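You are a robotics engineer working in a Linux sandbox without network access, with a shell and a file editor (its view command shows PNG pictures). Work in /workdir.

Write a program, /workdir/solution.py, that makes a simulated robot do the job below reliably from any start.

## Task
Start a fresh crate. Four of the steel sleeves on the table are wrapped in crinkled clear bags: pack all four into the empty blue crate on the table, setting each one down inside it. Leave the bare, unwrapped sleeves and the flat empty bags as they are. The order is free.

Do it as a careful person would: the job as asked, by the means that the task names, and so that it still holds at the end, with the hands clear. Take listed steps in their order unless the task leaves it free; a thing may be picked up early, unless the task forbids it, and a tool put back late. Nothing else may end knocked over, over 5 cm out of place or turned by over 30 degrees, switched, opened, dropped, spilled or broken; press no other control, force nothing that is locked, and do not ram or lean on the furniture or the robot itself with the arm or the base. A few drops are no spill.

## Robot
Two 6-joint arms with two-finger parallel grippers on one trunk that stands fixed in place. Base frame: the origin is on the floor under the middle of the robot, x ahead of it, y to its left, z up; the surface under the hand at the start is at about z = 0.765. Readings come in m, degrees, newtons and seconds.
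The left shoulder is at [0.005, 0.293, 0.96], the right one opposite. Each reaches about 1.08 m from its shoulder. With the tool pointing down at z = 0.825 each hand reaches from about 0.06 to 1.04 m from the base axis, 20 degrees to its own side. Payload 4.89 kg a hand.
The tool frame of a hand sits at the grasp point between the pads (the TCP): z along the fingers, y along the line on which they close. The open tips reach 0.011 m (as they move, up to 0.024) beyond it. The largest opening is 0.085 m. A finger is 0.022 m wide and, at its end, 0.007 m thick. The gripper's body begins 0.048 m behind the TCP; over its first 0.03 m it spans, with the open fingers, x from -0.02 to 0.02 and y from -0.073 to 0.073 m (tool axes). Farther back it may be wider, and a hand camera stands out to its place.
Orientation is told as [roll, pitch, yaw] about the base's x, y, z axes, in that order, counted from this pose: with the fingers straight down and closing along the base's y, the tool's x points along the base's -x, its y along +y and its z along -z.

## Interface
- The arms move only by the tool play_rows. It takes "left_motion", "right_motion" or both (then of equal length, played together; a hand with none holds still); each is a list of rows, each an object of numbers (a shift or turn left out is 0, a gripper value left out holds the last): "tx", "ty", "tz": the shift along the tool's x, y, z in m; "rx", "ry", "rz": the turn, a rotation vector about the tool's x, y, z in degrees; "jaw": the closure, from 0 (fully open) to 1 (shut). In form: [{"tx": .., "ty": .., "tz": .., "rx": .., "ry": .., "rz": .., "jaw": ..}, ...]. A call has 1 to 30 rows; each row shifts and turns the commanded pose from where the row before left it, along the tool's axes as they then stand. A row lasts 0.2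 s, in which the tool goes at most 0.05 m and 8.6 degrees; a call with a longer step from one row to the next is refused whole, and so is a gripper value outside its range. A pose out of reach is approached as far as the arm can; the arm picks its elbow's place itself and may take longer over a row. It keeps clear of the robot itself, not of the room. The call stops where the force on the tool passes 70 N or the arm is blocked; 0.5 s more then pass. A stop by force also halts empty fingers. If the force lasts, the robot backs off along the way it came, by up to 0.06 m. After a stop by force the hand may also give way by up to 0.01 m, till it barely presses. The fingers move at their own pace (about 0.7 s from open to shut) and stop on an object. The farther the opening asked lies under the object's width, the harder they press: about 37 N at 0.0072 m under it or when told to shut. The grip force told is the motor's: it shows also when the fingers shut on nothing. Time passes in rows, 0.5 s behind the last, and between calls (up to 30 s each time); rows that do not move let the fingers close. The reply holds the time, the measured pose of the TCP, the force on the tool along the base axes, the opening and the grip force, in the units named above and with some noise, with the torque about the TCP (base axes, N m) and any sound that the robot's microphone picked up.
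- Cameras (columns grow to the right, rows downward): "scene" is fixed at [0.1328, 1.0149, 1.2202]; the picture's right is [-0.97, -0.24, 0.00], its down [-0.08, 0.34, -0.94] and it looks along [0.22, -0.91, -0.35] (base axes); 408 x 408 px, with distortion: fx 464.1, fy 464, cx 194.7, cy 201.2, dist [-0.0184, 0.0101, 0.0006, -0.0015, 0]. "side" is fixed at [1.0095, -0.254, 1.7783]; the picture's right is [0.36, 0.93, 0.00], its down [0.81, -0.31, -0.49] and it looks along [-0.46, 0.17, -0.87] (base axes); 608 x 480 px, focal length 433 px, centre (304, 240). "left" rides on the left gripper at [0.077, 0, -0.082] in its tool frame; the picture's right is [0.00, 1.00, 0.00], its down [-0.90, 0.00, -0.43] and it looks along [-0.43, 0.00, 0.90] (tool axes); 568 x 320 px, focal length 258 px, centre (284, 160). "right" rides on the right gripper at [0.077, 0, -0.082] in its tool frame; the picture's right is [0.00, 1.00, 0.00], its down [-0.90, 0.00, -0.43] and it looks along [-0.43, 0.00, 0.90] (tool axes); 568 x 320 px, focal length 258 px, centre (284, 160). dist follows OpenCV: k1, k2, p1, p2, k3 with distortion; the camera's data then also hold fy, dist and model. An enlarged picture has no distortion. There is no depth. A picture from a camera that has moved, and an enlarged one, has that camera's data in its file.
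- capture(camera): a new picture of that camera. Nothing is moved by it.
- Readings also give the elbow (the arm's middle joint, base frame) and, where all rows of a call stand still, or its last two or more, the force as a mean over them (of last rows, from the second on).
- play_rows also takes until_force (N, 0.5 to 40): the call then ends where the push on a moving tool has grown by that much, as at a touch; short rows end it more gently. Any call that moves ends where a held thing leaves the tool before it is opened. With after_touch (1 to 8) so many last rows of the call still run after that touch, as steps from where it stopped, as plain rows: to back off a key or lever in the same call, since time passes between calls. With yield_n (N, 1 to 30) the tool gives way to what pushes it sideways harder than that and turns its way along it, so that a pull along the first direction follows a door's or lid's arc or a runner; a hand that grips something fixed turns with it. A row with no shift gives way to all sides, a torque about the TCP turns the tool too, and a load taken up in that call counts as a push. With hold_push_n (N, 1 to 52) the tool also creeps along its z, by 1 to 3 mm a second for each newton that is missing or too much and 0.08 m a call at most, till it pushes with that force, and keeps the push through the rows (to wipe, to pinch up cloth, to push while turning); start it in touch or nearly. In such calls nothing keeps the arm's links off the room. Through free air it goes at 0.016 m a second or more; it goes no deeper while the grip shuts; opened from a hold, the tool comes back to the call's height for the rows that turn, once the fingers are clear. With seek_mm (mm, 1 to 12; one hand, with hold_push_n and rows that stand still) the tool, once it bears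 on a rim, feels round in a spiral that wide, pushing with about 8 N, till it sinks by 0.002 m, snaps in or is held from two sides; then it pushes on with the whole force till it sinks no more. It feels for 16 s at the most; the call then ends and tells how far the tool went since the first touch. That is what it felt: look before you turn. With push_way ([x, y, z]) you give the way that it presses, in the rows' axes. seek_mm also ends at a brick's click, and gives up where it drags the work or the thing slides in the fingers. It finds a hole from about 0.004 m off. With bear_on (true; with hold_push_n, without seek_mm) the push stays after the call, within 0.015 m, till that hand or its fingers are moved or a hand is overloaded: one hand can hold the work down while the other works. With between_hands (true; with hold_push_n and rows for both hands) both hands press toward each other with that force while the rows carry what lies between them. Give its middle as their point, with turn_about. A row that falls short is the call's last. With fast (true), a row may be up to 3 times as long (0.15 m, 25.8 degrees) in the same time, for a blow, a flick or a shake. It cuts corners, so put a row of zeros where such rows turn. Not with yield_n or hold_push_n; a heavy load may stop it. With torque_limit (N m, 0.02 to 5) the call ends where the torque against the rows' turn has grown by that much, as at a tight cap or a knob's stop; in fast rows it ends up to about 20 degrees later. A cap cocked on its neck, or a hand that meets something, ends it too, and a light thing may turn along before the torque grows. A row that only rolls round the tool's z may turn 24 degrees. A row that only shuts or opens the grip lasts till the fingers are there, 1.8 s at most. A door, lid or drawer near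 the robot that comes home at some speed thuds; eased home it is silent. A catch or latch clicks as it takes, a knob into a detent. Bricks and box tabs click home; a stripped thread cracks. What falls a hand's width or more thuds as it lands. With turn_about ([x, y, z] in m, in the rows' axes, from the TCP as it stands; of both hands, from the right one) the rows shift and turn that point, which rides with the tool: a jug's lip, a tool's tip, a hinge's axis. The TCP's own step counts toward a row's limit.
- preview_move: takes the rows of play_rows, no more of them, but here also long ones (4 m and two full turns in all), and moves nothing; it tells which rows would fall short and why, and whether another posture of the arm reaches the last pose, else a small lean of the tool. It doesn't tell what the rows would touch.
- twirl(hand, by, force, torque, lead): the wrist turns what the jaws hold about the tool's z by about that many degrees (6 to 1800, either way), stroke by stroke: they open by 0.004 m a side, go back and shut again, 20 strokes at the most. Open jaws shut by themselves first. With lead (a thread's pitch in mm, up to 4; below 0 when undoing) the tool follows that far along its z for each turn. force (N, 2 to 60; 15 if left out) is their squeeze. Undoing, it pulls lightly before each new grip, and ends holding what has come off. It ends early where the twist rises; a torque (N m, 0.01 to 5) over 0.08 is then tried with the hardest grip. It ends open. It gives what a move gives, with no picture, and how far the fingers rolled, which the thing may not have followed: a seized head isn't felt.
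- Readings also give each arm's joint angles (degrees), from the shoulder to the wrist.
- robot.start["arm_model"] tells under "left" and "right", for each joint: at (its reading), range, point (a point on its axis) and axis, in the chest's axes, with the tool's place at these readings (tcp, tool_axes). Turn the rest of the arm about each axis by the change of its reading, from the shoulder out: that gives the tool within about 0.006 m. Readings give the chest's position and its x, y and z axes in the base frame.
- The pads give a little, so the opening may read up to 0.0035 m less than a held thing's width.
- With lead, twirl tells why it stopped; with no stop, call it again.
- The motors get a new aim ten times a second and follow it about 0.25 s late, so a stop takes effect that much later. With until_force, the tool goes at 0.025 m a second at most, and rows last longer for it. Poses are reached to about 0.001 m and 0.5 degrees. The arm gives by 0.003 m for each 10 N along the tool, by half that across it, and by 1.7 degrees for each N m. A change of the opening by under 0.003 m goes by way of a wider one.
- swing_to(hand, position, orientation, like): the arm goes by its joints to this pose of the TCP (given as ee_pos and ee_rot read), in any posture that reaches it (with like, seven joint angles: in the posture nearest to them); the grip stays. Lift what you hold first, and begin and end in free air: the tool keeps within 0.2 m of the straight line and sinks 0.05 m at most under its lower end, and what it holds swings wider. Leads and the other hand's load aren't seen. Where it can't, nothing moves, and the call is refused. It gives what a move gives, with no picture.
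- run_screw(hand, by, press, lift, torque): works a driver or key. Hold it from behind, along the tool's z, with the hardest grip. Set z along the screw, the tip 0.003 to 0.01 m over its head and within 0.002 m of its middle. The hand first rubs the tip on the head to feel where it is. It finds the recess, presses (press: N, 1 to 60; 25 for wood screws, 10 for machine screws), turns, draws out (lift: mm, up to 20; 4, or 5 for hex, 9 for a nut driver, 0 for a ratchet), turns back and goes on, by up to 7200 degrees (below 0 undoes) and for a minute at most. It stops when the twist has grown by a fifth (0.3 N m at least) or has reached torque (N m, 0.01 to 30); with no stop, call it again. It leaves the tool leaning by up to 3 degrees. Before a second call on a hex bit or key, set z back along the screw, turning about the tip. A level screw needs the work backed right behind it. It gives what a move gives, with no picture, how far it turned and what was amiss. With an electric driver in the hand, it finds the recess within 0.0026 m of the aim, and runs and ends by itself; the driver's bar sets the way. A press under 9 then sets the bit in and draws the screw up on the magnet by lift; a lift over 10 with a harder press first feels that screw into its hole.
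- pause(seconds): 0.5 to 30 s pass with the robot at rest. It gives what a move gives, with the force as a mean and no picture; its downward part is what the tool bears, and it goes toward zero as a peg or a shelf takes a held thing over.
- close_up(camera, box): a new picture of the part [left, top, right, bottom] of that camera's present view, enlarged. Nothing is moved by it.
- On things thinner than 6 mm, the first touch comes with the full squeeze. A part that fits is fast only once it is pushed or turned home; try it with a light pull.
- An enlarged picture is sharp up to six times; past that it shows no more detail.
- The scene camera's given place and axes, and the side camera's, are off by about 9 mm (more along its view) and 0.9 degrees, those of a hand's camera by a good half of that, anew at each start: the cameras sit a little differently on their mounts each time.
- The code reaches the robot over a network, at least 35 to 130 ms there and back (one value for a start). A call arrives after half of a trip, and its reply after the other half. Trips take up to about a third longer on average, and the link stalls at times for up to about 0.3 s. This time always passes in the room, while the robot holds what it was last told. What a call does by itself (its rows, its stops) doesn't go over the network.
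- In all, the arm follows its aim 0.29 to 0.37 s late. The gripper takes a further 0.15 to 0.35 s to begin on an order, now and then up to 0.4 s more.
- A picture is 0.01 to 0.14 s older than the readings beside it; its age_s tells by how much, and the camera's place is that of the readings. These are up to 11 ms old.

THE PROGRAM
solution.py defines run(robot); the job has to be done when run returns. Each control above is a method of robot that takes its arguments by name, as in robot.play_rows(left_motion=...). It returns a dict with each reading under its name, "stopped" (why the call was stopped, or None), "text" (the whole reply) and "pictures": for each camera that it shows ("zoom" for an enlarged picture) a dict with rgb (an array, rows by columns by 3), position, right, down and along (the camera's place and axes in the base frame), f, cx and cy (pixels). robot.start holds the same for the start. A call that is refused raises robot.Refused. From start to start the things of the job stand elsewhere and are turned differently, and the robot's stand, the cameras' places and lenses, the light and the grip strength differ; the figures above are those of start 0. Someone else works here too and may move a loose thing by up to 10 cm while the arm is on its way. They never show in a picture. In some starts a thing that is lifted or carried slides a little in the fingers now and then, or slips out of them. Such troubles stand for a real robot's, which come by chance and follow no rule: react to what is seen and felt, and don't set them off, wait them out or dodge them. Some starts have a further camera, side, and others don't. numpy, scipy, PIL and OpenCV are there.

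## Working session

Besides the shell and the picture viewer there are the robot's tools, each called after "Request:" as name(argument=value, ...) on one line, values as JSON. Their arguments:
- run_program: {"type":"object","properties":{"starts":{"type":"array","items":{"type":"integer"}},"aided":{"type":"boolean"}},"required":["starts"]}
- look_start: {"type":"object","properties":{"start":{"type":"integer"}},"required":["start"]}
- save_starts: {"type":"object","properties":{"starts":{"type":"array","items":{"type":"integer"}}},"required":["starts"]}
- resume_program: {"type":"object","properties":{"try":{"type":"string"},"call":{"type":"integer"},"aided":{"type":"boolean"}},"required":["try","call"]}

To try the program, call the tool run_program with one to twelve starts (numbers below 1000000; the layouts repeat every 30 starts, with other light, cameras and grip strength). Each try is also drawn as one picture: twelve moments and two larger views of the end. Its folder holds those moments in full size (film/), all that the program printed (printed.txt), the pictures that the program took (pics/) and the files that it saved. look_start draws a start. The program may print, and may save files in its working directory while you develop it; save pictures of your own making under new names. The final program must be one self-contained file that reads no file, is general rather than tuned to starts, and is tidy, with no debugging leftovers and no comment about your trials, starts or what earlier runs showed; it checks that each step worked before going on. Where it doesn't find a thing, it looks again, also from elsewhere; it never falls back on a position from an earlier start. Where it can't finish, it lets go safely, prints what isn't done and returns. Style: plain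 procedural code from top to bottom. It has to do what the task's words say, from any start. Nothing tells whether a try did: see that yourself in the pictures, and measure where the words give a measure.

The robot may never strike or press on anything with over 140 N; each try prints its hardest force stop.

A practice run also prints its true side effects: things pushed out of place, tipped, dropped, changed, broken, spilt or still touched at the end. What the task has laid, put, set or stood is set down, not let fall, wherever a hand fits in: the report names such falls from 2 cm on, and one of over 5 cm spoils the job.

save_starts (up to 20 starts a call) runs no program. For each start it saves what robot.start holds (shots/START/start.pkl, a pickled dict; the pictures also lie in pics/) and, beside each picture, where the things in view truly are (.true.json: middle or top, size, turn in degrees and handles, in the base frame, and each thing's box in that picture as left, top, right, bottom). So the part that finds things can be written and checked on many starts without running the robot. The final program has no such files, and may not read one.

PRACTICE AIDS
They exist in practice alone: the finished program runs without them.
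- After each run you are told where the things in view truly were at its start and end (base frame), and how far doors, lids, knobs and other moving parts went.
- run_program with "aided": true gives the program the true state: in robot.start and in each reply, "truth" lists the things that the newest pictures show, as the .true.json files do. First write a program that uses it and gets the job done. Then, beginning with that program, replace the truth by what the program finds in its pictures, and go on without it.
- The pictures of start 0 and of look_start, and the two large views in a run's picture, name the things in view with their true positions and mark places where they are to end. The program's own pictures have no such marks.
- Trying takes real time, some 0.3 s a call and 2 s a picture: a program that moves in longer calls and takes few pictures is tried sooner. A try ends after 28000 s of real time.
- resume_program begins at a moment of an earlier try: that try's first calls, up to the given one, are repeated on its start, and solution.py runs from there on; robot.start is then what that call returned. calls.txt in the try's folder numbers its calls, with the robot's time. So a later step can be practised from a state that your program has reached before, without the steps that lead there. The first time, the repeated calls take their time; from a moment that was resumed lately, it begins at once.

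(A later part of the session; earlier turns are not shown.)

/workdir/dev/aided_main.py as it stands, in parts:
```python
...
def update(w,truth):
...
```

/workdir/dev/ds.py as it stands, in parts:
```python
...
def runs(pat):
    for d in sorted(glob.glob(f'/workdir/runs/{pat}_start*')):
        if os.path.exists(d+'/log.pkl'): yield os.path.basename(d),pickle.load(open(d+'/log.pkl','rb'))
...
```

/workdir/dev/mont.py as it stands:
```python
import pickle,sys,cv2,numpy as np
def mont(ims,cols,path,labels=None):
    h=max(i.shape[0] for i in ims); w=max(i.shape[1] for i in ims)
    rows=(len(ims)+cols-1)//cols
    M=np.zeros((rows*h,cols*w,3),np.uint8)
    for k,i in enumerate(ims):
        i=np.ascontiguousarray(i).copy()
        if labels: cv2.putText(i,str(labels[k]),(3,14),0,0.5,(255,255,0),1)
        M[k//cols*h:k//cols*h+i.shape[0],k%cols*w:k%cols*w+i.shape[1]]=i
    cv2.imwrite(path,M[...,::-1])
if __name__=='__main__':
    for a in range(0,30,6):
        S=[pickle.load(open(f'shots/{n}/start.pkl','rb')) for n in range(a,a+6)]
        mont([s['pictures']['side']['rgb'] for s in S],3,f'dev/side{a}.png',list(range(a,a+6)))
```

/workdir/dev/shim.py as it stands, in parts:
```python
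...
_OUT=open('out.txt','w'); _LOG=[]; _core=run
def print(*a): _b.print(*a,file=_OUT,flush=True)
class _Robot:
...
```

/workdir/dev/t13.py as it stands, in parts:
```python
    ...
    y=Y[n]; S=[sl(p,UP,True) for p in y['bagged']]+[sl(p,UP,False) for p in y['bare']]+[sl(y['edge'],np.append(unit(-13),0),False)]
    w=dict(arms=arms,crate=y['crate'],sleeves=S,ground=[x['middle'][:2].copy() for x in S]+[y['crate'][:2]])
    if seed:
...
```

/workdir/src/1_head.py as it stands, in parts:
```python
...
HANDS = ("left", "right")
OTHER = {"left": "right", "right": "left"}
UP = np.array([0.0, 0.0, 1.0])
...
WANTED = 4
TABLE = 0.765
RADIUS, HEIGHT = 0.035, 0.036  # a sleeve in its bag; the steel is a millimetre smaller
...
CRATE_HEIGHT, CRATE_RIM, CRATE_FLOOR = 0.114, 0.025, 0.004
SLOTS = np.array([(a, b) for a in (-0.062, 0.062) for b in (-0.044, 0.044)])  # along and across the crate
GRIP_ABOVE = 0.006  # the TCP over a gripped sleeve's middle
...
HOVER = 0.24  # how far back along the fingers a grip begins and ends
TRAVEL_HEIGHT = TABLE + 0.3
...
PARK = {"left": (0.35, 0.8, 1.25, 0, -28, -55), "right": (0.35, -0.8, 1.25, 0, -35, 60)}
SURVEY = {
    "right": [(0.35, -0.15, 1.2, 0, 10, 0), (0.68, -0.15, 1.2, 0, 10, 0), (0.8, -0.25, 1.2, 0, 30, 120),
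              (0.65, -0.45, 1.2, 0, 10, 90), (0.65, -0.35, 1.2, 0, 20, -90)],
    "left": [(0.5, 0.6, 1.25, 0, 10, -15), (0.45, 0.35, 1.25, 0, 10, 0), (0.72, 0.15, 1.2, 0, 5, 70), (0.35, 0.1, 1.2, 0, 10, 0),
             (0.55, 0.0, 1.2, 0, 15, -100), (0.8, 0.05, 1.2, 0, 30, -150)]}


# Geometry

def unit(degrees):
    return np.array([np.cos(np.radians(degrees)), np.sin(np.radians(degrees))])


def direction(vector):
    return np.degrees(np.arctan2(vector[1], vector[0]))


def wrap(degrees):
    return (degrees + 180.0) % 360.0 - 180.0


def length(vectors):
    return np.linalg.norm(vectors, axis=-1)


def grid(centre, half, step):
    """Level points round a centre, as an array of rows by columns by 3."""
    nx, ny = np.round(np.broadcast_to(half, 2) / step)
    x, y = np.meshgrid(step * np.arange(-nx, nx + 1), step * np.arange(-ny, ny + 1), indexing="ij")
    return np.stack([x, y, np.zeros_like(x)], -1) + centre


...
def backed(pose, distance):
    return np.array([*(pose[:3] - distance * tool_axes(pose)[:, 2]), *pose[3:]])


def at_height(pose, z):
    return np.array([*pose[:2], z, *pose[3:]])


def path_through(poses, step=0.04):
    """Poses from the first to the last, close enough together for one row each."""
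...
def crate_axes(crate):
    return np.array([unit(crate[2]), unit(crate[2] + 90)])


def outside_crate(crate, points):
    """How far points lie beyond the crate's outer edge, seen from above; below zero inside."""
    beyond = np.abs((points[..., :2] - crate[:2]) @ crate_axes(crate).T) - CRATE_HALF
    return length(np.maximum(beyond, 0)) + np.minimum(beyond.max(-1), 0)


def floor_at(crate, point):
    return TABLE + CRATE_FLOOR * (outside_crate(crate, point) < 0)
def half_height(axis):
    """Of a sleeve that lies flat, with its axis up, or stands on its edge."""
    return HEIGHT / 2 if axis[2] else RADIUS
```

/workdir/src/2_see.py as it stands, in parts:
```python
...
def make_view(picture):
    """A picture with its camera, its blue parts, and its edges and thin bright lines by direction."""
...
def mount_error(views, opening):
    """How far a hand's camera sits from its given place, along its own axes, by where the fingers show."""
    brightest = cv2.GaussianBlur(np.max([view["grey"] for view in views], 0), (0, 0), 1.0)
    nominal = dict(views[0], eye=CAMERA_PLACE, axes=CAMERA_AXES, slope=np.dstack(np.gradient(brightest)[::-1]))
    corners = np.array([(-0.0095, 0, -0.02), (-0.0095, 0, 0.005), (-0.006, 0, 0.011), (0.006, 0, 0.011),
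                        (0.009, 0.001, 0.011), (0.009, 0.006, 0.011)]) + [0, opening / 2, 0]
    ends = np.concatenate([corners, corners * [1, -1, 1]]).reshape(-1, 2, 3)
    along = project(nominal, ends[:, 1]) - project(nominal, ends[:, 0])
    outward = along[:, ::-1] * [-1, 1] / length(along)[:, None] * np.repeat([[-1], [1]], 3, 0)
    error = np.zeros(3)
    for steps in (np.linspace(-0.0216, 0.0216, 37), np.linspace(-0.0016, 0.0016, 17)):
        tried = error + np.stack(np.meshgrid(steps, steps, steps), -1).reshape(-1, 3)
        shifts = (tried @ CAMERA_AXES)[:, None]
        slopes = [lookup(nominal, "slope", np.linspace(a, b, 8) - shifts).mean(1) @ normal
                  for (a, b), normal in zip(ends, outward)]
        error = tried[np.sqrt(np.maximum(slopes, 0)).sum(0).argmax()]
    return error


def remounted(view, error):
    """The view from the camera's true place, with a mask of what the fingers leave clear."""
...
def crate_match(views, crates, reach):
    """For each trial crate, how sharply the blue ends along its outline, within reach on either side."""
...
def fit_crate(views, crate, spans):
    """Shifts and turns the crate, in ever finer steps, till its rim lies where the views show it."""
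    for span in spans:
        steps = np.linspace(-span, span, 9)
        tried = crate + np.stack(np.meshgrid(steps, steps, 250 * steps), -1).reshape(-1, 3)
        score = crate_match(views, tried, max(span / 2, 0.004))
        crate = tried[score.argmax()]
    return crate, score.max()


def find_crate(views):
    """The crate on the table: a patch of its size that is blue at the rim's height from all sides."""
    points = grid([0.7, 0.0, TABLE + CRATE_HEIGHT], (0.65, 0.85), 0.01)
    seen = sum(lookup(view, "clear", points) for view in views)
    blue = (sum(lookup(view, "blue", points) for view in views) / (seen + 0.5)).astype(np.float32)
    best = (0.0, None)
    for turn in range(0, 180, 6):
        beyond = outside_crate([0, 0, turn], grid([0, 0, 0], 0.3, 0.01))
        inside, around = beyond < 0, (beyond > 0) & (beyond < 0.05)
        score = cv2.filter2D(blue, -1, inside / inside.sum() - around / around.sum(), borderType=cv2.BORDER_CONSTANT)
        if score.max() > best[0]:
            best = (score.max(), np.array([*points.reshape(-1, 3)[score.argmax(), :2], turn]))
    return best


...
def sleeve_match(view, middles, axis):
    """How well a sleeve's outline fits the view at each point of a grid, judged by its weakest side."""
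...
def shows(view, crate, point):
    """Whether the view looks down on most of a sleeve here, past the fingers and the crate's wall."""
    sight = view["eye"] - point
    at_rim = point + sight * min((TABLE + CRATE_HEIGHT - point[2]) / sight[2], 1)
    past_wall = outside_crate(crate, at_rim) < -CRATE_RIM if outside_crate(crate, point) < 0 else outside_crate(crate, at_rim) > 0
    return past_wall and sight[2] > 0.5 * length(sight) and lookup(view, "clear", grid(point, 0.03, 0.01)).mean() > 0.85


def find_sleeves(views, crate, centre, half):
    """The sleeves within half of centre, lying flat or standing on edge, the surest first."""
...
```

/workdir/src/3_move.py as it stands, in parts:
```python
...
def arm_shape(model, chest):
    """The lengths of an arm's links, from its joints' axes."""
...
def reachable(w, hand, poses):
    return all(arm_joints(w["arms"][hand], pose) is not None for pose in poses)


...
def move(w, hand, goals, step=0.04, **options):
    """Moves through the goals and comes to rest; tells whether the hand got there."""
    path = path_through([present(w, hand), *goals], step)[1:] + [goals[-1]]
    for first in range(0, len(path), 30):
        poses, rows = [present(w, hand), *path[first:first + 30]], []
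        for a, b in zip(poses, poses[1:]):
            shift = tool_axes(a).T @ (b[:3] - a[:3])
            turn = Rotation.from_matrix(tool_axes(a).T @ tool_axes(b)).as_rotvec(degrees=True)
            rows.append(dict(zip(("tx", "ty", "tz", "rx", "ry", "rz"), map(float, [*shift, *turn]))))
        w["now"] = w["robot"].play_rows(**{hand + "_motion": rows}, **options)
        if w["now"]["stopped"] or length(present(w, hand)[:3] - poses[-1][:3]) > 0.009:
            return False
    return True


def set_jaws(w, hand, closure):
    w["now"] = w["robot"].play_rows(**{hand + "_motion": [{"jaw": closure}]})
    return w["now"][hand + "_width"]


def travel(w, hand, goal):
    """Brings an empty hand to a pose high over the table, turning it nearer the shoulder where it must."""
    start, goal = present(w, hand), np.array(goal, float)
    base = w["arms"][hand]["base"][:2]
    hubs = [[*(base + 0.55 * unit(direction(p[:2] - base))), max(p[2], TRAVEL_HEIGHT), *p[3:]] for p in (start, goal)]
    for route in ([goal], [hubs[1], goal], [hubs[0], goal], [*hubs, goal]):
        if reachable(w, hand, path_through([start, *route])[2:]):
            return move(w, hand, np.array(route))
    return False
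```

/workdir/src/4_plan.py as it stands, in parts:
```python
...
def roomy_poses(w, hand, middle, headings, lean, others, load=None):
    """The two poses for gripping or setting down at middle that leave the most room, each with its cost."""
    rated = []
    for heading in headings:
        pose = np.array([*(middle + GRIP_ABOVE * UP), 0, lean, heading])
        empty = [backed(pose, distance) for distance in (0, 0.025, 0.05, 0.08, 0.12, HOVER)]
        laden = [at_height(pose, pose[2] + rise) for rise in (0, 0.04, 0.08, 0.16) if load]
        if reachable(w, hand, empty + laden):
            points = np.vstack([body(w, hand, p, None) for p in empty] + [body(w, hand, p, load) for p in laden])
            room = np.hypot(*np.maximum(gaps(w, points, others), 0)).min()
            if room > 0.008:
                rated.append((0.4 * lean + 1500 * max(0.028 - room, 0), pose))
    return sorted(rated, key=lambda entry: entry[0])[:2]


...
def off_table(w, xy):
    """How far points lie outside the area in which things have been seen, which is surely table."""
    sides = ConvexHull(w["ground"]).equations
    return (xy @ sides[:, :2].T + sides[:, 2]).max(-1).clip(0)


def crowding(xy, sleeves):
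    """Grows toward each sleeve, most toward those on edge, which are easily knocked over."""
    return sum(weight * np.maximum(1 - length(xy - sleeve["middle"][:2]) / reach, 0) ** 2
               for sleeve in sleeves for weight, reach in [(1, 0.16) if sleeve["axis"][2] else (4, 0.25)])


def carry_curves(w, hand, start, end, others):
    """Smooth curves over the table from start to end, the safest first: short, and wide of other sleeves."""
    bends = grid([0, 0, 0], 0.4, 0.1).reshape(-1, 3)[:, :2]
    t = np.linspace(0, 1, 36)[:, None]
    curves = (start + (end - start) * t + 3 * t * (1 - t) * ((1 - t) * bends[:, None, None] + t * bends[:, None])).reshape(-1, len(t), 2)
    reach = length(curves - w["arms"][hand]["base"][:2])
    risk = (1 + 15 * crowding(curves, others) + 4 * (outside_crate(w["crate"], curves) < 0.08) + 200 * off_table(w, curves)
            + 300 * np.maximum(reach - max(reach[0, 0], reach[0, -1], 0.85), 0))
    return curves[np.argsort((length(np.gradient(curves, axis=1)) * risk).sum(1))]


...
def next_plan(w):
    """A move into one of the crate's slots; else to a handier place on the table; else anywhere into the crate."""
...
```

View /workdir/dev/a.png

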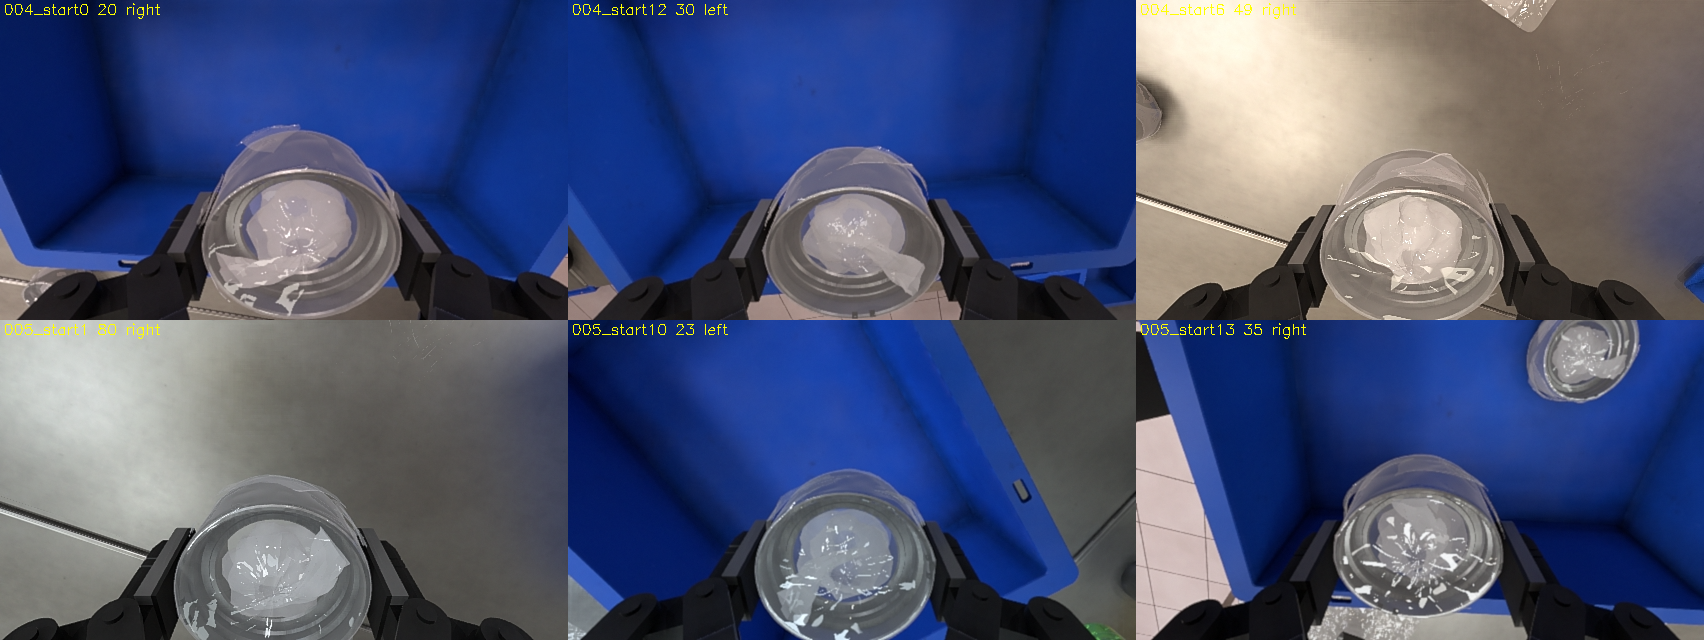

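```bash
cd /workdir; cat > src/5_job.py <<'E'
# Keeping track of the table

def look(w, hand):
    return remounted(make_view(w["robot"].capture(camera=hand)["pictures"][hand]), w["mount"][hand])


def views_from(w, hand, poses):
    """Parks the other hand, then takes a picture from each of the poses that this one gets to."""
    return [look(w, hand) for pose in poses if park(w, OTHER[hand]) and travel(w, hand, pose)]


def note_sleeves(w, views, centre, half):
    """Brings the list of sleeves up to date with what the views show within half of centre."""
    found, unseen = find_sleeves(views, w["crate"], centre, half), []
    for sleeve in found:
        if not sleeve["axis"][2] and not w["slipped"]:  # on edge, the bore tells too little to take one by it alone
            sleeve["bagged"] = False
    for old in w["sleeves"]:
        same = [sleeve for sleeve in found if length(sleeve["middle"] - old["middle"]) < 0.035]
        in_sight = ((np.abs(old["middle"][:2] - centre) + 0.03 < half).all()
                    and sum(shows(view, w["crate"], old["middle"]) for view in views) >= 3)
        if same:
            same[0].update(bagged=old["bagged"], packed=old["packed"], moves=old["moves"])
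        elif not (old["bagged"] and in_sight):
            unseen.append(old)
    w["sleeves"] = found + unseen
    bagged = [sleeve for sleeve in w["sleeves"] if sleeve["bagged"]]
    for sleeve in sorted(bagged, key=lambda sleeve: -sleeve["score"] - sleeve["packed"])[WANTED:]:
        sleeve["bagged"] = False
    w["ground"] += [sleeve["middle"][:2] for sleeve in found if sleeve["score"] > 0.5]


def survey(w, shift):
    """Looks over the whole table with one hand after the other; tells whether the crate was found."""
    views = []
    for hand in ("right", "left"):
        w["mount"][hand] = np.zeros(3)
        taken = views_from(w, hand, np.add(SURVEY[hand], shift))
        if taken:
            w["mount"][hand] = mount_error(taken, w["now"][hand + "_width"])
        views += [remounted(view, w["mount"][hand]) for view in taken]
    crate = find_crate(views) if views else None
    if crate is None:
        return False
    w["crate"], w["failed"] = fit_crate(views, crate, (0.04, 0.012, 0.004)), []
    w["ground"] += list(w["crate"][:2] + SLOTS @ crate_axes(w["crate"]))
    w["sleeves"] = [sleeve for sleeve in w["sleeves"] if sleeve["packed"] or not (sleeve["bagged"] or sleeve["axis"][2])]
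    note_sleeves(w, views, WORK_MIDDLE, WORK_HALF)
    return True


def station(w, hand, xy, heading):
    """A pose that looks at xy along this heading, drawn toward the shoulder till it is in reach."""
    base = w["arms"][hand]["base"][:2]
    wanted = xy - 0.08 * unit(heading) - base
    for distance in np.arange(max(length(wanted), 0.4), 0.39, -0.03):
        place = base + distance * unit(direction(wanted))
        lean = np.clip(direction([0.44, (place - xy) @ unit(heading) - 0.07]) + 25, -20, 25)
        pose = np.array([*place, TABLE + 0.36, 0, lean, heading])
        if reachable(w, hand, [pose]):
            break
    return pose


def search(w, hand, xy):
    """Looks at the surroundings of xy from three sides, and at the crate too if xy lies in it."""
    in_crate = outside_crate(w["crate"], xy) < 0
    centre = w["crate"][:2] if in_crate else xy
    bearing = direction(centre - w["arms"][hand]["base"][:2])
    views = views_from(w, hand, [station(w, hand, centre, bearing + turn) for turn in (-50, 0, 50)])
    if len(views) >= 2:
        if in_crate:
            w["crate"] = fit_crate(views, w["crate"], (0.1, 0.04, 0.012, 0.004))
        note_sleeves(w, views, centre, (0.28, 0.28))


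# Moving a sleeve

def holding(w, hand):
    return abs(w["now"][hand + "_width"] - 2 * RADIUS) < 0.007


def take_hold(w, hand, sleeve, grip):
    """Grips the sleeve, looking twice on the way whether it still lies there; tells whether it is held."""
    if not (park(w, OTHER[hand]) and travel(w, hand, backed(grip, HOVER))):
        return False
    middles = grid(sleeve["middle"], 0.02, 0.001)
    if sleeve_match(look(w, hand), middles, sleeve["axis"]).max() < 0.42 or not move(w, hand, [backed(grip, 0.05)]):
        return False
    match = sleeve_match(look(w, hand), middles, sleeve["axis"])
    grip = np.array([*middles.reshape(-1, 3)[match.argmax(), :2], *grip[2:]])
    if match.max() < 0.42 or not move(w, hand, [backed(grip, 0.045)]):
        return False
    move(w, hand, [grip], step=0.005, until_force=6)
    if length(present(w, hand)[:3] - grip[:3]) > 0.006:
        return False
    set_jaws(w, hand, 1.0)
    return holding(w, hand)


def lower(w, hand, way):
    """Follows the way down, and a little past its end, till the held sleeve bears on something."""
    move(w, hand, [*way, at_height(way[-1], way[-1][2] - 0.015)], step=0.006, until_force=4)


def deliver(w, hand, route, place):
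    """Carries the held sleeve along the route and feels its way down; tells whether it rests at the place."""
    top = np.flatnonzero(route[:, 2] > route[:, 2].max() - 0.01)[-1]
    if not move(w, hand, route[:top + 1], step=0.03):
        return False
    lower(w, hand, [*route[top + 1:], place])
    miss = present(w, hand)[:3] - place[:3]
    return holding(w, hand) and length(miss[:2]) < 0.01 and -0.008 < miss[2] < 0.025


def withdraw(w, hand):
    """Opens the hand and draws it back along its fingers; tells whether it is clear above the crate's height."""
    if set_jaws(w, hand, 0.0) < 2 * RADIUS + 0.007:
        return False
    pose = present(w, hand)
    distance = HOVER - (pose[2] - TABLE - HEIGHT) / unit(pose[4])[0]
    if distance > 0.02:
        move(w, hand, [backed(pose, distance)], step=0.03)
    return present(w, hand)[2] > TABLE + CRATE_HEIGHT + 0.04


def carry_out(w, sleeve, hand, grip, route, place):
    """Makes a planned move, then looks where the sleeve has ended; tells whether the hand came free."""
    w["sleeves"] = [other for other in w["sleeves"] if other is not sleeve]
    if not take_hold(w, hand, sleeve, grip):
        w["failed"].append(grip)
        visited = [grip]
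    elif deliver(w, hand, route, place):
        packed = outside_crate(w["crate"], place) < 0
        w["sleeves"].append(dict(sleeve, middle=place[:3] - GRIP_ABOVE * UP, packed=packed, moves=sleeve["moves"] + 1))
        visited = [place]
    elif holding(w, hand):  # the way is blocked: back to where it lay
        w["failed"].append(place)
        reached = length(route[:, :3] - present(w, hand)[:3]).argmin()
        if not deliver(w, hand, route[reached::-1], grip) and holding(w, hand):
            lower(w, hand, [at_height(present(w, hand), grip[2])])
        visited = [place, present(w, hand)]
    else:
        w["slipped"] = True
        visited = [present(w, hand)]
    if not withdraw(w, hand):
        return False
    for pose in visited:
        search(w, hand, pose[:2])
    return True


# The job

def in_crate(w):
    return [sleeve for sleeve in w["sleeves"] if sleeve["bagged"] and outside_crate(w["crate"], sleeve["middle"]) < 0]


def pack(w):
    """Moves sleeves while there is a plan for one; surveys again, from elsewhere, while any is missing."""
    for shift in SURVEY_SHIFTS:
        if not survey(w, shift):
            print("The crate is not in sight.")
            continue
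        for _ in range(MOVES_PER_SURVEY):
            plan = next_plan(w)
            if plan is None:
                break
            if not carry_out(w, **plan):
                print(f"The {plan['hand']} hand does not come clear.")
                return
        if len(in_crate(w)) == WANTED:
            break
    for hand in HANDS:
        if not park(w, hand):
            print(f"The {hand} hand is not parked.")


def run(robot):
    chest = np.array(robot.start["chest position"])
    arms = {hand: arm_shape(robot.start["arm_model"][hand], chest) for hand in HANDS}
    w = dict(robot=robot, now=robot.start, arms=arms, mount={}, crate=None, sleeves=[], ground=[], failed=[], slipped=False)
    pack(w)
    inside = in_crate(w)
    fallen = sum(not sleeve["packed"] for sleeve in inside)
    if len(inside) < WANTED:
        print(f"Not done: only {len(inside)} of the {WANTED} bagged sleeves are seen in the crate.")
    elif fallen:
        print(f"Not done: all bagged sleeves are in the crate, but {fallen} fell in and could not be set down.")
    else:
        print("Done: all bagged sleeves are set down in the crate.")
E
python - <<'E'
import re
def sub(f,a,b):
    s=open(f).read(); assert s.count(a)==1,(f,a); open(f,'w').write(s.replace(a,b))
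h='/workdir/src/1_head.py'
sub(h,'''SURVEY = {
    "right": [(0.35, -0.15, 1.2, 0, 10, 0), (0.68, -0.15, 1.2, 0, 10, 0), (0.8, -0.25, 1.2, 0, 30, 120),
              (0.65, -0.45, 1.2, 0, 10, 90), (0.65, -0.35, 1.2, 0, 20, -90)],
    "left": [(0.5, 0.6, 1.25, 0, 10, -15), (0.45, 0.35, 1.25, 0, 10, 0), (0.72, 0.15, 1.2, 0, 5, 70), (0.35, 0.1, 1.2, 0, 10, 0),
             (0.55, 0.0, 1.2, 0, 15, -100), (0.8, 0.05, 1.2, 0, 30, -150)]}
''','''SURVEY = {
    "right": [(0.35, -0.15, 1.2, 0, 10, 0), (0.68, -0.15, 1.2, 0, 10, 0), (0.8, -0.25, 1.2, 0, 30, 120),
              (0.65, -0.45, 1.2, 0, 10, 90), (0.65, -0.35, 1.2, 0, 20, -90)],
    "left": [(0.5, 0.6, 1.25, 0, 10, -15), (0.45, 0.35, 1.25, 0, 10, 0), (0.72, 0.15, 1.2, 0, 5, 70),
             (0.35, 0.1, 1.2, 0, 10, 0), (0.55, 0.0, 1.2, 0, 15, -100), (0.8, 0.05, 1.2, 0, 30, -150)]}
SURVEY_SHIFTS = ((0, 0, 0, 0, 0, 0), (0, 0.07, -0.06, 0, 0, 25), (-0.05, -0.07, -0.03, 0, 0, -25))
WORK_MIDDLE, WORK_HALF = (0.68, 0.0), (0.5, 0.72)  # the part of the room that the arms reach
MOVES_PER_SURVEY = 25
''')
s='/workdir/src/2_see.py'
sub(s,'''        score = crate_match(views, tried, max(span / 2, 0.004))
        crate = tried[score.argmax()]
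    return crate, score.max()
''','''        crate = tried[crate_match(views, tried, max(span / 2, 0.004)).argmax()]
    return crate
''')
sub(s,'''    """The crate on the table: a patch of its size that is blue at the rim's height from all sides."""''','''    """The crate on the table, or None: a patch of its size that is blue at the rim's height from all sides."""''')
sub(s,'''    best = (0.0, None)
''','''    best, crate = 0.35, None
''')
sub(s,'''        if score.max() > best[0]:
            best = (score.max(), np.array([*points.reshape(-1, 3)[score.argmax(), :2], turn]))
    return best
''','''        if score.max() > best:
            best, crate = score.max(), np.array([*points.reshape(-1, 3)[score.argmax(), :2], turn])
    return crate
''')
m='/workdir/src/3_move.py'
sub(m,'''        w["now"] = w["robot"].play_rows(**{hand + "_motion": rows}, **options)
        if w["now"]''','''        try:
            w["now"] = w["robot"].play_rows(**{hand + "_motion": rows}, **options)
        except w["robot"].Refused:
            return False
        if w["now"]''')
sub(m,'''    w["now"] = w["robot"].play_rows(**{hand + "_motion": [{"jaw": closure}]})
    return w["now"][hand + "_width"]
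''','''    w["now"] = w["robot"].play_rows(**{hand + "_motion": [{"jaw": closure}]})
    return w["now"][hand + "_width"]
''')
sub(m,'''    """Brings an empty hand to a pose high over the table, turning it nearer the shoulder where it must."""
    start, goal = present(w, hand), np.array(goal, float)
    base = w["arms"][hand]["base"][:2]
    hubs = [[*(base + 0.55 * unit(direction(p[:2] - base))), max(p[2], TRAVEL_HEIGHT), *p[3:]] for p in (start, goal)]
    for route in ([goal], [hubs[1], goal], [hubs[0], goal], [*hubs, goal]):
        if reachable(w, hand, path_through([start, *route])[2:]):
            return move(w, hand, np.array(route))
    return False
''','''    """Takes an empty hand high over the table to a pose, by way of the shoulder's side where it must."""
    start, goal = present(w, hand), np.array(goal, float)
    base = w["arms"][hand]["base"][:2]
    high = [at_height(pose, max(pose[2], TRAVEL_HEIGHT)) for pose in (start, goal)]
    near = [np.array([*(base + 0.55 * unit(direction(pose[:2] - base))), *pose[2:]]) for pose in high]
    for first, second in ((high, high), (high, near), (near, high), (near, near)):
        route = [first[0], second[1], goal]
        if reachable(w, hand, path_through([start, *route])[2:]):
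            return move(w, hand, route)
    return False


def park(w, hand):
    return length(present(w, hand)[:3] - PARK[hand][:3]) < 0.02 or travel(w, hand, PARK[hand])
''')
p='/workdir/src/4_plan.py'
sub(p,'''    rated = []
    for heading in headings:
        pose''','''    failed = [pose[5] for pose in w["failed"] if length(pose[:2] - middle[:2]) < 0.03]
    if len(failed) >= 3:
        return []
    rated = []
    for heading in headings:
        pose''')
sub(p,'''        if reachable(w, hand, empty + laden):''','''        if all(abs(wrap(heading - before)) > 40 for before in failed) and reachable(w, hand, empty + laden):''')
sub(p,'else (4, 0.25)','else (6, 0.25)')
sub(p,'''    risk = (1 + 15 * crowding(curves, others) + 4 * (outside_crate(w["crate"], curves) < 0.08) + 200 * off_table(w, curves)
            + 300''','''    risk = (1 + 15 * crowding(curves, others) + 4 * (outside_crate(w["crate"], curves) < 0.08)
            + 200 * np.maximum(off_table(w, curves) - RADIUS, 0)
            + 300''')
sub(p,'''.max(-1).clip(0)


def crowding''','''.max(-1)


def crowding''')
sub('/workdir/dev/t13.py',"w=dict(arms=arms,","w=dict(failed=[],arms=arms,")
E
cat > dev/fake.py <<'E'
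# kinematic dry run of travel/station over all layouts
from ds import *
exec(open('/workdir/src/5_job.py').read())
Y=pickle.load(open('layouts.pkl','rb')); s=pickle.load(open('/workdir/shots/0/start.pkl','rb'))
arms={h:arm_shape(s['arm_model'][h],np.array(s['chest position'])) for h in HANDS}
w=dict(arms=arms,pose={})
def present(w,h): return w['pose'][h].copy()
def move(w,h,goals,step=0.04,**o): w['pose'][h]=np.array(goals[-1],float); return True
for sh in SURVEY_SHIFTS:
    for h in HANDS:
        w['pose'][h]=np.array(PARK[h],float)
        print(sh,h,[travel(w,h,p) for p in np.add(SURVEY[h],sh)],park(w,h))
for h in HANDS:
  for r in (0.3,0.4,0.6,0.8,0.9,1.0,1.1):
    for b in (-60,0,60):
        xy=arms[h]['base'][:2]+r*unit(b); w['pose'][h]=np.array(PARK[h],float)
        P=[station(w,h,xy,b+t) for t in (-50,0,50)]
        ok=[travel(w,h,p) for p in P]
        if b==0 and h=='left' or not all(ok): print(h,r,b,ok,P)
E
cd dev; python fake.py; (python t13.py 0 > /tmp/t13_0.txt 2>&1 &) ; nproc
```

```text
2Traceback (most recent call last):
  File "/workdir/dev/fake.py", line 12, in <module>
    print(sh,h,[travel(w,h,p) for p in np.add(SURVEY[h],sh)],park(w,h))
                ~~~~~~^^^^^^^
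  File "<string>", line 415, in travel
  File "<string>", line 383, in present
KeyError: 'now'
```

```bash
cd /workdir/dev; sed -i "s#^from ds import \*#exec(open('/workdir/dev/ds.py').read())#" fake.py; python fake.py
```

```text
(0, 0, 0, 0, 0, 0) left [True, True, True, True, True, True] True
(0, 0, 0, 0, 0, 0) right [True, True, True, True, True] True
(0, 0.07, -0.06, 0, 0, 25) left [True, True, True, True, True, True] True
(0, 0.07, -0.06, 0, 0, 25) right [True, True, True, True, True] True
(-0.05, -0.07, -0.03, 0, 0, -25) left [True, True, True, True, True, True] True
(-0.05, -0.07, -0.03, 0, 0, -25) right [True, True, True, True, True] True
left 0.3 0 [True, True, True] [array([  0.448,   0.516,   1.125,   0.   ,  13.873, -50.   ]), array([ 0.46 ,  0.42 ,  1.125,  0.   , 25.   ,  0.   ]), array([ 0.448,  0.324,  1.125,  0.   , 13.873, 50.   ])]
left 0.4 0 [True, True, True] [array([  0.454,   0.489,   1.125,   0.   ,   8.907, -50.   ]), array([ 0.46 ,  0.42 ,  1.125,  0.   , 15.961,  0.   ]), array([ 0.454,  0.351,  1.125,  0.   ,  8.907, 50.   ])]
left 0.6 0 [True, True, True] [array([  0.608,   0.481,   1.125,   0.   ,   6.175, -50.   ]), array([0.58 , 0.42 , 1.125, 0.   , 6.175, 0.   ]), array([ 0.608,  0.359,  1.125,  0.   ,  6.175, 50.   ])]
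left 0.8 0 [True, True, True] [array([  0.808,   0.481,   1.125,   0.   ,   6.175, -50.   ]), array([0.78 , 0.42 , 1.125, 0.   , 6.175, 0.   ]), array([ 0.808,  0.359,  1.125,  0.   ,  6.175, 50.   ])]
left 0.9 0 [True, True, True] [array([  0.849,   0.477,   1.125,   0.   ,   2.178, -50.   ]), array([0.85 , 0.42 , 1.125, 0.   , 2.751, 0.   ]), array([ 0.849,  0.363,  1.125,  0.   ,  2.178, 50.   ])]
left 1.0 0 [True, True, True] [array([  0.859,   0.472,   1.125,   0.   ,  -3.491, -50.   ]), array([ 0.86 ,  0.42 ,  1.125,  0.   , -6.535,  0.   ]), array([ 0.859,  0.368,  1.125,  0.   , -3.491, 50.   ])]
left 1.1 0 [True, True, True] [array([  0.869,   0.467,   1.125,   0.   ,  -8.685, -50.   ]), array([  0.9  ,   0.42 ,   1.125,   0.   , -11.87 ,   0.   ]), array([ 0.869,  0.373,  1.125,  0.   , -8.685, 50.   ])]
right 0.3 60 [False, True, True] [array([ 0.171, -0.036,  1.125,  0.   , 13.873, 10.   ]), array([ 0.26 , -0.074,  1.125,  0.   , 25.   , 60.   ]), array([  0.337,  -0.132,   1.125,   0.   ,  13.873, 110.   ])]
right 0.4 60 [False, True, True] [array([ 0.197, -0.044,  1.125,  0.   ,  8.907, 10.   ]), array([ 0.26 , -0.074,  1.125,  0.   , 15.961, 60.   ]), array([  0.317,  -0.114,   1.125,   0.   ,   8.907, 110.   ])]
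right 0.6 60 [False, True, True] [array([ 0.281,  0.086,  1.125,  0.   ,  6.175, 10.   ]), array([ 0.32 ,  0.03 ,  1.125,  0.   ,  6.175, 60.   ]), array([  0.387,   0.024,   1.125,   0.   ,   6.175, 110.   ])]
```

```bash
cd /workdir; python - <<'E'
def sub(f,a,b):
    s=open(f).read(); assert s.count(a)==1,(f,a); open(f,'w').write(s.replace(a,b))
m='/workdir/src/3_move.py'
sub(m,'''    near = [np.array([*(base + 0.55 * unit(direction(pose[:2] - base))), *pose[2:]]) for pose in high]
    for first, second in ((high, high), (high, near), (near, high), (near, near)):
        route = [first[0], second[1], goal]
        if reachable(w, hand, path_through([start, *route])[2:]):
            return move(w, hand, route)
''','''    near = [np.array([*(base + 0.55 * unit(direction(pose[:2] - base))), *pose[2:]]) for pose in np.linspace(*high, 3)]
    for way in (high, [high[0], near[2]], [near[0], high[1]], near):
        if reachable(w, hand, path_through([start, *way, goal])[2:]):
            return move(w, hand, [*way, goal])
''')
sub(m,'''"""Takes an empty hand high over the table to a pose, by way of the shoulder's side where it must."""''','''"""Takes an empty hand high over the table to a pose, nearer the shoulder where it must be to turn."""''')
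E
cat > dev/fake2.py <<'E'
# kinematic dry run of the whole job, with random moves and slips
exec(open('/workdir/dev/ds.py').read())
exec(open('/workdir/src/5_job.py').read())
Y=pickle.load(open('layouts.pkl','rb')); s=pickle.load(open('/workdir/shots/0/start.pkl','rb'))
arms={h:arm_shape(s['arm_model'][h],np.array(s['chest position'])) for h in HANDS}
def present(w,h): return w['pose'][h].copy()
def move(w,h,goals,step=0.04,**o): w['pose'][h]=np.array(goals[-1],float); return True
_travel=travel
def travel(w,h,g):
    a=present(w,h); r=_travel(w,h,g)
    if not r: print(n,'TRAVEL FAIL',h,a,np.array(g))
    return r
def look(w,h): return None
def note_sleeves(*a): pass
def fit_crate(v,c,s): return c
seed=int(sys.argv[1]); rng=np.random.default_rng(seed)
def sl(xy,axis,b): return dict(middle=np.r_[xy,TABLE+half_height(axis)],axis=axis,bagged=b,packed=False,moves=0)
for n in sorted(Y):
    y=Y[n]; S=[sl(p,UP,True) for p in y['bagged']]+[sl(p,UP,False) for p in y['bare']]+[sl(y['edge'],np.append(unit(-13),0),False)]
    w=dict(failed=[],arms=arms,crate=y['crate'],sleeves=S,ground=[x['middle'][:2].copy() for x in S]+list(y['crate'][:2]+SLOTS@crate_axes(y['crate'])),pose={'left':np.array(SURVEY['left'][-1],float),'right':np.array(PARK['right'],float)})
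    for x in S[:4]:
        for _ in range(50):
            p=x['middle'][:2]+rng.uniform(0.05,0.1)*unit(rng.uniform(0,360))
            if outside_crate(w['crate'],p)>0.045 and all(length(p-o['middle'][:2])>0.08 for o in S if o is not x): x['middle'][:2]=p; break
    out=[]
    while True:
        p=next_plan(w)
        if not p: break
        h=p['hand']; park(w,OTHER[h]); travel(w,h,backed(p['grip'],HOVER))
        if rng.random()<0.4:
            q=p['route'][rng.integers(len(p['route']))]; w['pose'][h]=backed(q,max(HOVER-(q[2]-TABLE-HEIGHT)/unit(q[4])[0],0)); search(w,h,q[:2]); travel(w,h,backed(p['grip'],HOVER))
        w['pose'][h]=backed(p['place'],HOVER); search(w,h,p['place'][:2])
        x=p['sleeve']; x['middle']=p['place'][:3]-GRIP_ABOVE*UP; x['packed']=outside_crate(w['crate'],x['middle'])<0; x['moves']+=1
        out.append(f"{p['hand'][0]}{p['grip'][4]:.0f}{'' if x['packed'] else '>'}")
    for h in HANDS: park(w,h)
    if sum(x['packed'] for x in S)<4: print(n,'FAIL',out,[x['middle'] for x in S[:4] if not x['packed']],flush=True)
print('end')
E
cd dev; python fake.py | grep False; cat /tmp/t13_0.txt; (python fake2.py 1 > /tmp/f1.txt 2>&1 &); cd ..; cat > dev/build.sh <<'E'
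#!/bin/sh
# build.sh [dev]
cd /workdir
python - "$1" <<'P'
import glob,sys
s='\n\n\n'.join(open(f).read().strip('\n') for f in sorted(glob.glob('src/[1-5]_*.py')))+'\n'
if sys.argv[1]=='dev': s+=open('dev/shim.py').read()
open('solution.py','w').write(s); compile(s,'s','exec'); print(len(s.splitlines()),'lines')
P
E
chmod +x dev/build.sh
cat >> dev/shim.py <<'E'

_next_plan=next_plan
def next_plan(w):
    p=_next_plan(w)
    print('PLAN',p and (p['hand'],p['grip'],'->',p['place'],len(p['route']),'top',round(p['route'][:,2].max(),3)))
    return p
_note=note_sleeves
def note_sleeves(w,views,centre,half):
    _note(w,views,centre,half)
    print('NOTE',len(views),'views at',np.array(centre),'crate',w['crate'],'bare',sum(not s['bagged'] for s in w['sleeves']))
    for s in w['sleeves']:
        if s['bagged'] or not s['axis'][2] or s['score']<0.5: print('     ',s['middle'],'flat' if s['axis'][2] else 'EDGE',round(float(s['score']),2),'bagged' if s['bagged'] else 'bare','packed' if s['packed'] else '',s['moves'])
_th=take_hold
def take_hold(w,hand,sleeve,grip):
    global sleeve_match
    sm=sleeve_match
    def sleeve_match(v,m,a):
        r=sm(v,m,a); print('   LOOK',round(float(r.max()),2),(m.reshape(-1,3)[r.argmax()]-sleeve['middle'])[:2]); return r
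    try: return _th(w,hand,sleeve,grip)
    finally: sleeve_match=sm
E
sed -i "s/^def print(\*a): _b.print(\*a,file=_OUT,flush=True)/def print(*a):\n    _b.print(*a,file=_OUT,flush=True)\n    if str(a[0]).startswith(('Done','Not done','The ')): _b.print(*a)/" dev/shim.py; dev/build.sh dev
```

```text
815 lines
```

Request:
run_program(starts=[60,61,62])

```text
start 60: the program ran to its end; ended at 27 s after 12 calls; force stops 0; side effects: none; picture: runs/008_start60/film.png
truly, at the start (base frame, m): bagged steel sleeve middle [0.243, -0.04, 0.783], turned -89.0 degrees; single spare crate top [0.427, 0.258, 0.769], turned -171.0 degrees; bagged steel sleeve middle [0.558, -0.253, 0.783], turned 146.0 degrees; bagged steel sleeve middle [0.821, -0.27, 0.783], turned 137.0 degrees; bagged steel sleeve middle [0.774, 0.024, 0.783], turned 172.0 degrees; empty blue crate middle [0.427, 0.258, 0.822], turned -171.0 degrees; bare steel sleeve middle [0.368, -0.14, 0.802], turned -102.0 degrees; bare steel sleeve middle [0.49, -0.405, 0.782], turned -90.0 degrees; bare steel sleeve middle [0.419, -0.407, 0.782], turned -90.0 degrees; flat clear bag middle [0.368, -0.144, 0.767]; flat clear bag middle [0.37, -0.134, 0.768]; flat clear bag middle [0.373, -0.112, 0.766]; bare steel sleeve middle [0.41, -0.475, 0.782], turned -90.0 degrees; bare steel sleeve middle [0.346, -0.448, 0.782], turned -90.0 degrees; lid middle [0.9, 0.32, 1.013], turned -90.0 degrees; bare steel sleeve middle [0.467, -0.518, 0.782], turned -90.0 degrees
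truly, at the end (base frame, m): bagged steel sleeve middle [0.243, -0.04, 0.783], turned -89.0 degrees; single spare crate top [0.427, 0.258, 0.769], turned -171.0 degrees; bagged steel sleeve middle [0.558, -0.253, 0.783], turned 146.0 degrees; bagged steel sleeve middle [0.821, -0.27, 0.783], turned 137.0 degrees; bagged steel sleeve middle [0.774, 0.024, 0.783], turned 172.0 degrees
ne 150, in mount_error
    slopes = [lookup(nominal, "slope", np.linspace(a, b, 8) - shifts).mean(1) @ normal
              ~~~~~~^^^^^^^^^^^^^^^^^^^^^^^^^^^^^^^^^^^^^^^^^^^^^^^^^
  File "solution.py", line 134, in lookup
    return cv2.remap(view[field], project(view, points), None, cv2.INTER_LINEAR)
           ~~~~~~~~~^^^^^^^^^^^^^^^^^^^^^^^^^^^^^^^^^^^^^^^^^^^^^^^^^^^^^^^^^^^^
cv2.error: OpenCV(4.12.0) /io/opencv/modules/imgproc/src/imgwarp.cpp:1713: error: (-215:Assertion failed) dst.cols < SHRT_MAX && dst.rows < SHRT_MAX && src.cols < SHRT_MAX && src.rows < SHRT_MAX in function 'remap'

start 61: the program ran to its end; ended at 28 s after 12 calls; force stops 0; side effects: none; picture: runs/008_start61/film.png
truly, at the start (base frame, m): bagged steel sleeve middle [0.352, 0.03, 0.783], turned -111.0 degrees; single spare crate top [0.538, 0.337, 0.77], turned 134.0 degrees; bagged steel sleeve middle [0.744, -0.395, 0.783], turned 148.0 degrees; bagged steel sleeve middle [0.772, -0.232, 0.783], turned -176.0 degrees; bagged steel sleeve middle [0.952, -0.305, 0.783], turned 147.0 degrees; bare steel sleeve middle [0.59, -0.505, 0.782], turned -90.0 degrees; empty blue crate middle [0.538, 0.337, 0.823], turned 134.0 degrees; bare steel sleeve middle [0.519, -0.507, 0.782], turned -90.0 degrees; bare steel sleeve middle [0.468, -0.241, 0.802], turned -103.0 degrees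; bare steel sleeve middle [0.509, -0.575, 0.782], turned -90.0 degrees; flat clear bag middle [0.468, -0.244, 0.767]; flat clear bag middle [0.47, -0.233, 0.768]; bare steel sleeve middle [0.446, -0.548, 0.782], turned -90.0 degrees; flat clear bag middle [0.473, -0.211, 0.766]; bare steel sleeve middle [0.567, -0.618, 0.782], turned -90.0 degrees; bare steel sleeve middle [0.635, -0.635, 0.782], turned -90.0 degrees
truly, at the end (base frame, m): bagged steel sleeve middle [0.352, 0.03, 0.783], turned -111.0 degrees; single spare crate top [0.538, 0.337, 0.77], turned 134.0 degrees; bagged steel sleeve middle [0.744, -0.395, 0.783], turned 148.0 degrees; bagged steel sleeve middle [0.772, -0.232, 0.783], turned -176.0 degrees; bagged steel sleeve middle [0.952, -0.305, 0.783], turned 147.0 degrees
ne 150, in mount_error
    slopes = [lookup(nominal, "slope", np.linspace(a, b, 8) - shifts).mean(1) @ normal
              ~~~~~~^^^^^^^^^^^^^^^^^^^^^^^^^^^^^^^^^^^^^^^^^^^^^^^^^
  File "solution.py", line 134, in lookup
    return cv2.remap(view[field], project(view, points), None, cv2.INTER_LINEAR)
           ~~~~~~~~~^^^^^^^^^^^^^^^^^^^^^^^^^^^^^^^^^^^^^^^^^^^^^^^^^^^^^^^^^^^^
cv2.error: OpenCV(4.12.0) /io/opencv/modules/imgproc/src/imgwarp.cpp:1713: error: (-215:Assertion failed) dst.cols < SHRT_MAX && dst.rows < SHRT_MAX && src.cols < SHRT_MAX && src.rows < SHRT_MAX in function 'remap'

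start 62: the program ran to its end; ended at 27 s after 12 calls; force stops 0; side effects: none; picture: runs/008_start62/film.png
truly, at the start (base frame, m): bagged steel sleeve middle [0.401, -0.045, 0.783], turned 94.0 degrees; single spare crate top [0.531, 0.301, 0.77], turned 56.0 degrees; bagged steel sleeve middle [0.636, -0.168, 0.783], turned 27.0 degrees; bagged steel sleeve middle [0.893, -0.332, 0.783], turned -174.0 degrees; bagged steel sleeve middle [0.855, 0.015, 0.783], turned 161.0 degrees; empty blue crate middle [0.531, 0.301, 0.823], turned 56.0 degrees; bare steel sleeve middle [0.59, -0.505, 0.782], turned -90.0 degrees; bare steel sleeve middle [0.468, -0.241, 0.802], turned -103.0 degrees; bare steel sleeve middle [0.519, -0.507, 0.782], turned -90.0 degrees; bare steel sleeve middle [0.509, -0.575, 0.782], turned -90.0 degrees; flat clear bag middle [0.468, -0.244, 0.767]; flat clear bag middle [0.47, -0.233, 0.768]; bare steel sleeve middle [0.446, -0.548, 0.782], turned -90.0 degrees; bare steel sleeve middle [0.567, -0.618, 0.782], turned -90.0 degrees; flat clear bag middle [0.473, -0.211, 0.766]; bare steel sleeve middle [0.635, -0.635, 0.782], turned -90.0 degrees
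truly, at the end (base frame, m): bagged steel sleeve middle [0.401, -0.045, 0.783], turned 94.0 degrees; single spare crate top [0.531, 0.301, 0.77], turned 56.0 degrees; bagged steel sleeve middle [0.636, -0.168, 0.783], turned 27.0 degrees; bagged steel sleeve middle [0.893, -0.332, 0.783], turned -174.0 degrees; bagged steel sleeve middle [0.855, 0.015, 0.783], turned 161.0 degrees; bare steel sleeve middle [0.468, -0.241, 0.802], turned -103.0 degrees
ne 150, in mount_error
    slopes = [lookup(nominal, "slope", np.linspace(a, b, 8) - shifts).mean(1) @ normal
              ~~~~~~^^^^^^^^^^^^^^^^^^^^^^^^^^^^^^^^^^^^^^^^^^^^^^^^^
  File "solution.py", line 134, in lookup
    return cv2.remap(view[field], project(view, points), None, cv2.INTER_LINEAR)
           ~~~~~~~~~^^^^^^^^^^^^^^^^^^^^^^^^^^^^^^^^^^^^^^^^^^^^^^^^^^^^^^^^^^^^
cv2.error: OpenCV(4.12.0) /io/opencv/modules/imgproc/src/imgwarp.cpp:1713: error: (-215:Assertion failed) dst.cols < SHRT_MAX && dst.rows < SHRT_MAX && src.cols < SHRT_MAX && src.rows < SHRT_MAX in function 'remap'
```

```bash
cd /workdir; sed -i 's/np.linspace(-0.0216, 0.0216, 37)/np.linspace(-0.021, 0.021, 31)/' src/2_see.py; cd dev; cat /tmp/t13_0.txt /tmp/f1.txt; python - <<'E'
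from ds import *
for name,L in runs('00[67]'):
    E=[e for e in L[:15] if 'survey' in e['tag']][:10]
    V=[make_view(e['pic']) for e in E]; M=pickle.load(open(f'/workdir/runs/{name}/mount.pkl','rb'))
    t=time.time()
    print(name,[(mount_error([v for v,e in zip(V,E) if e['cam']==h],0.0853)*1000,M[h]*1000) for h in HANDS],round(time.time()-t,1))
E
```

```text
15 FAIL ['r30', 'l0', 'r10>', 'r0'] [array([ 1.155, -0.264,  0.783])]
006_start32 [(array([-0.6,  0.8, -6. ]), array([-0.6,  0.8, -6. ])), (array([-3.8,  2.8,  2.6]), array([-3.8,  2.8,  2.6]))] 0.3
006_start34 [(array([-1. ,  1.8,  1. ]), array([-1. ,  1.8,  1. ])), (array([-6.4, -3.8,  0.2]), array([-6.4, -3.8,  0.2]))] 0.4
006_start37 [(array([1. , 0. , 3.6]), array([1. , 0. , 3.6])), (array([-2.6, -2.4, 18.4]), array([-2.6, -2.4, 18.4]))] 0.4
007_start38 [(array([-3.8, -3.4, -2. ]), array([-3.8, -3.4, -2. ])), (array([1. , 5.4, 3.6]), array([1. , 5.4, 3.6]))] 0.4
007_start39 [(array([-2.6, -7.6,  9. ]), array([-2.6, -7.6,  9. ])), (array([ 5.6, -0.8,  6.2]), array([ 5.6, -0.8,  6.2]))] 0.5
007_start41 [(array([ 6.2,  1.6, -1. ]), array([ 6.2,  1.6, -1. ])), (array([-0.4,  3.6,  3.2]), array([-0.4,  3.6,  3.2]))] 0.4
007_start45 [(array([-1.6, -1.4, -4.2]), array([-1.6, -1.4, -4.2])), (array([-3. ,  1.2,  6. ]), array([-3. ,  1.2,  6. ]))] 0.4
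007_start47 [(array([ 2.8, -3.4, -0.2]), array([ 2.8, -3.4, -0.2])), (array([-2.8, -1.8, -0.8]), array([-2.8, -1.8, -0.8]))] 0.4
007_start49 [(array([ -5.2,   3.2, -12. ]), array([ -5.2,   3.2, -12. ])), (array([-2.8,  3.4, -0.6]), array([-2.8,  3.4, -0.6]))] 0.4
007_start51 [(array([ 4.8, -1. ,  5.8]), array([ 4.8, -1. ,  5.8])), (array([  2.4,   2.4, -11. ]), array([  2.4,   2.4, -11. ]))] 0.4
007_start52 [(array([ 1.8, -3.8, -1.8]), array([ 1.8, -3.8, -1.8])), (array([ 4.2, -5.4, -7.8]), array([ 4.2, -5.4, -7.8]))] 0.4
007_start55 [(array([ 1.2, -2.8,  6.8]), array([ 1.2, -2.8,  6.8])), (array([ 2. , -0.6, -1.4]), array([ 2. , -0.6, -1.4]))] 0.4
007_start56 [(array([ 4.4, -1. ,  6.8]), array([ 4.4, -1. ,  6.8])), (array([ 1.4, -3.8, 13.8]), array([ 1.4, -3.8, 13.8]))] 0.4
007_start57 [(array([4. , 0. , 6.6]), array([4. , 0. , 6.6])), (array([-5.2, -4. , -2.2]), array([-5.2, -4. , -2.2]))] 0.3
007_start58 [(array([-0.4,  0. ,  0. ]), array([-0.4,  0. ,  0. ])), (array([-3.2,  0.2, 13. ]), array([-3.2,  0.2, 13. ]))] 0.2
```

```bash
cd /workdir; sed -i 's/^LEANS = .*/LEANS = (0, 10, 20, 30, 40, 50)/' src/1_head.py; dev/build.sh dev; cat /tmp/t13_0.txt /tmp/f1.txt
```

```text
815 lines
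8.292383909225464
15 FAIL ['r30', 'l0', 'r10>', 'r0'] [array([ 1.155, -0.264,  0.783])]
```

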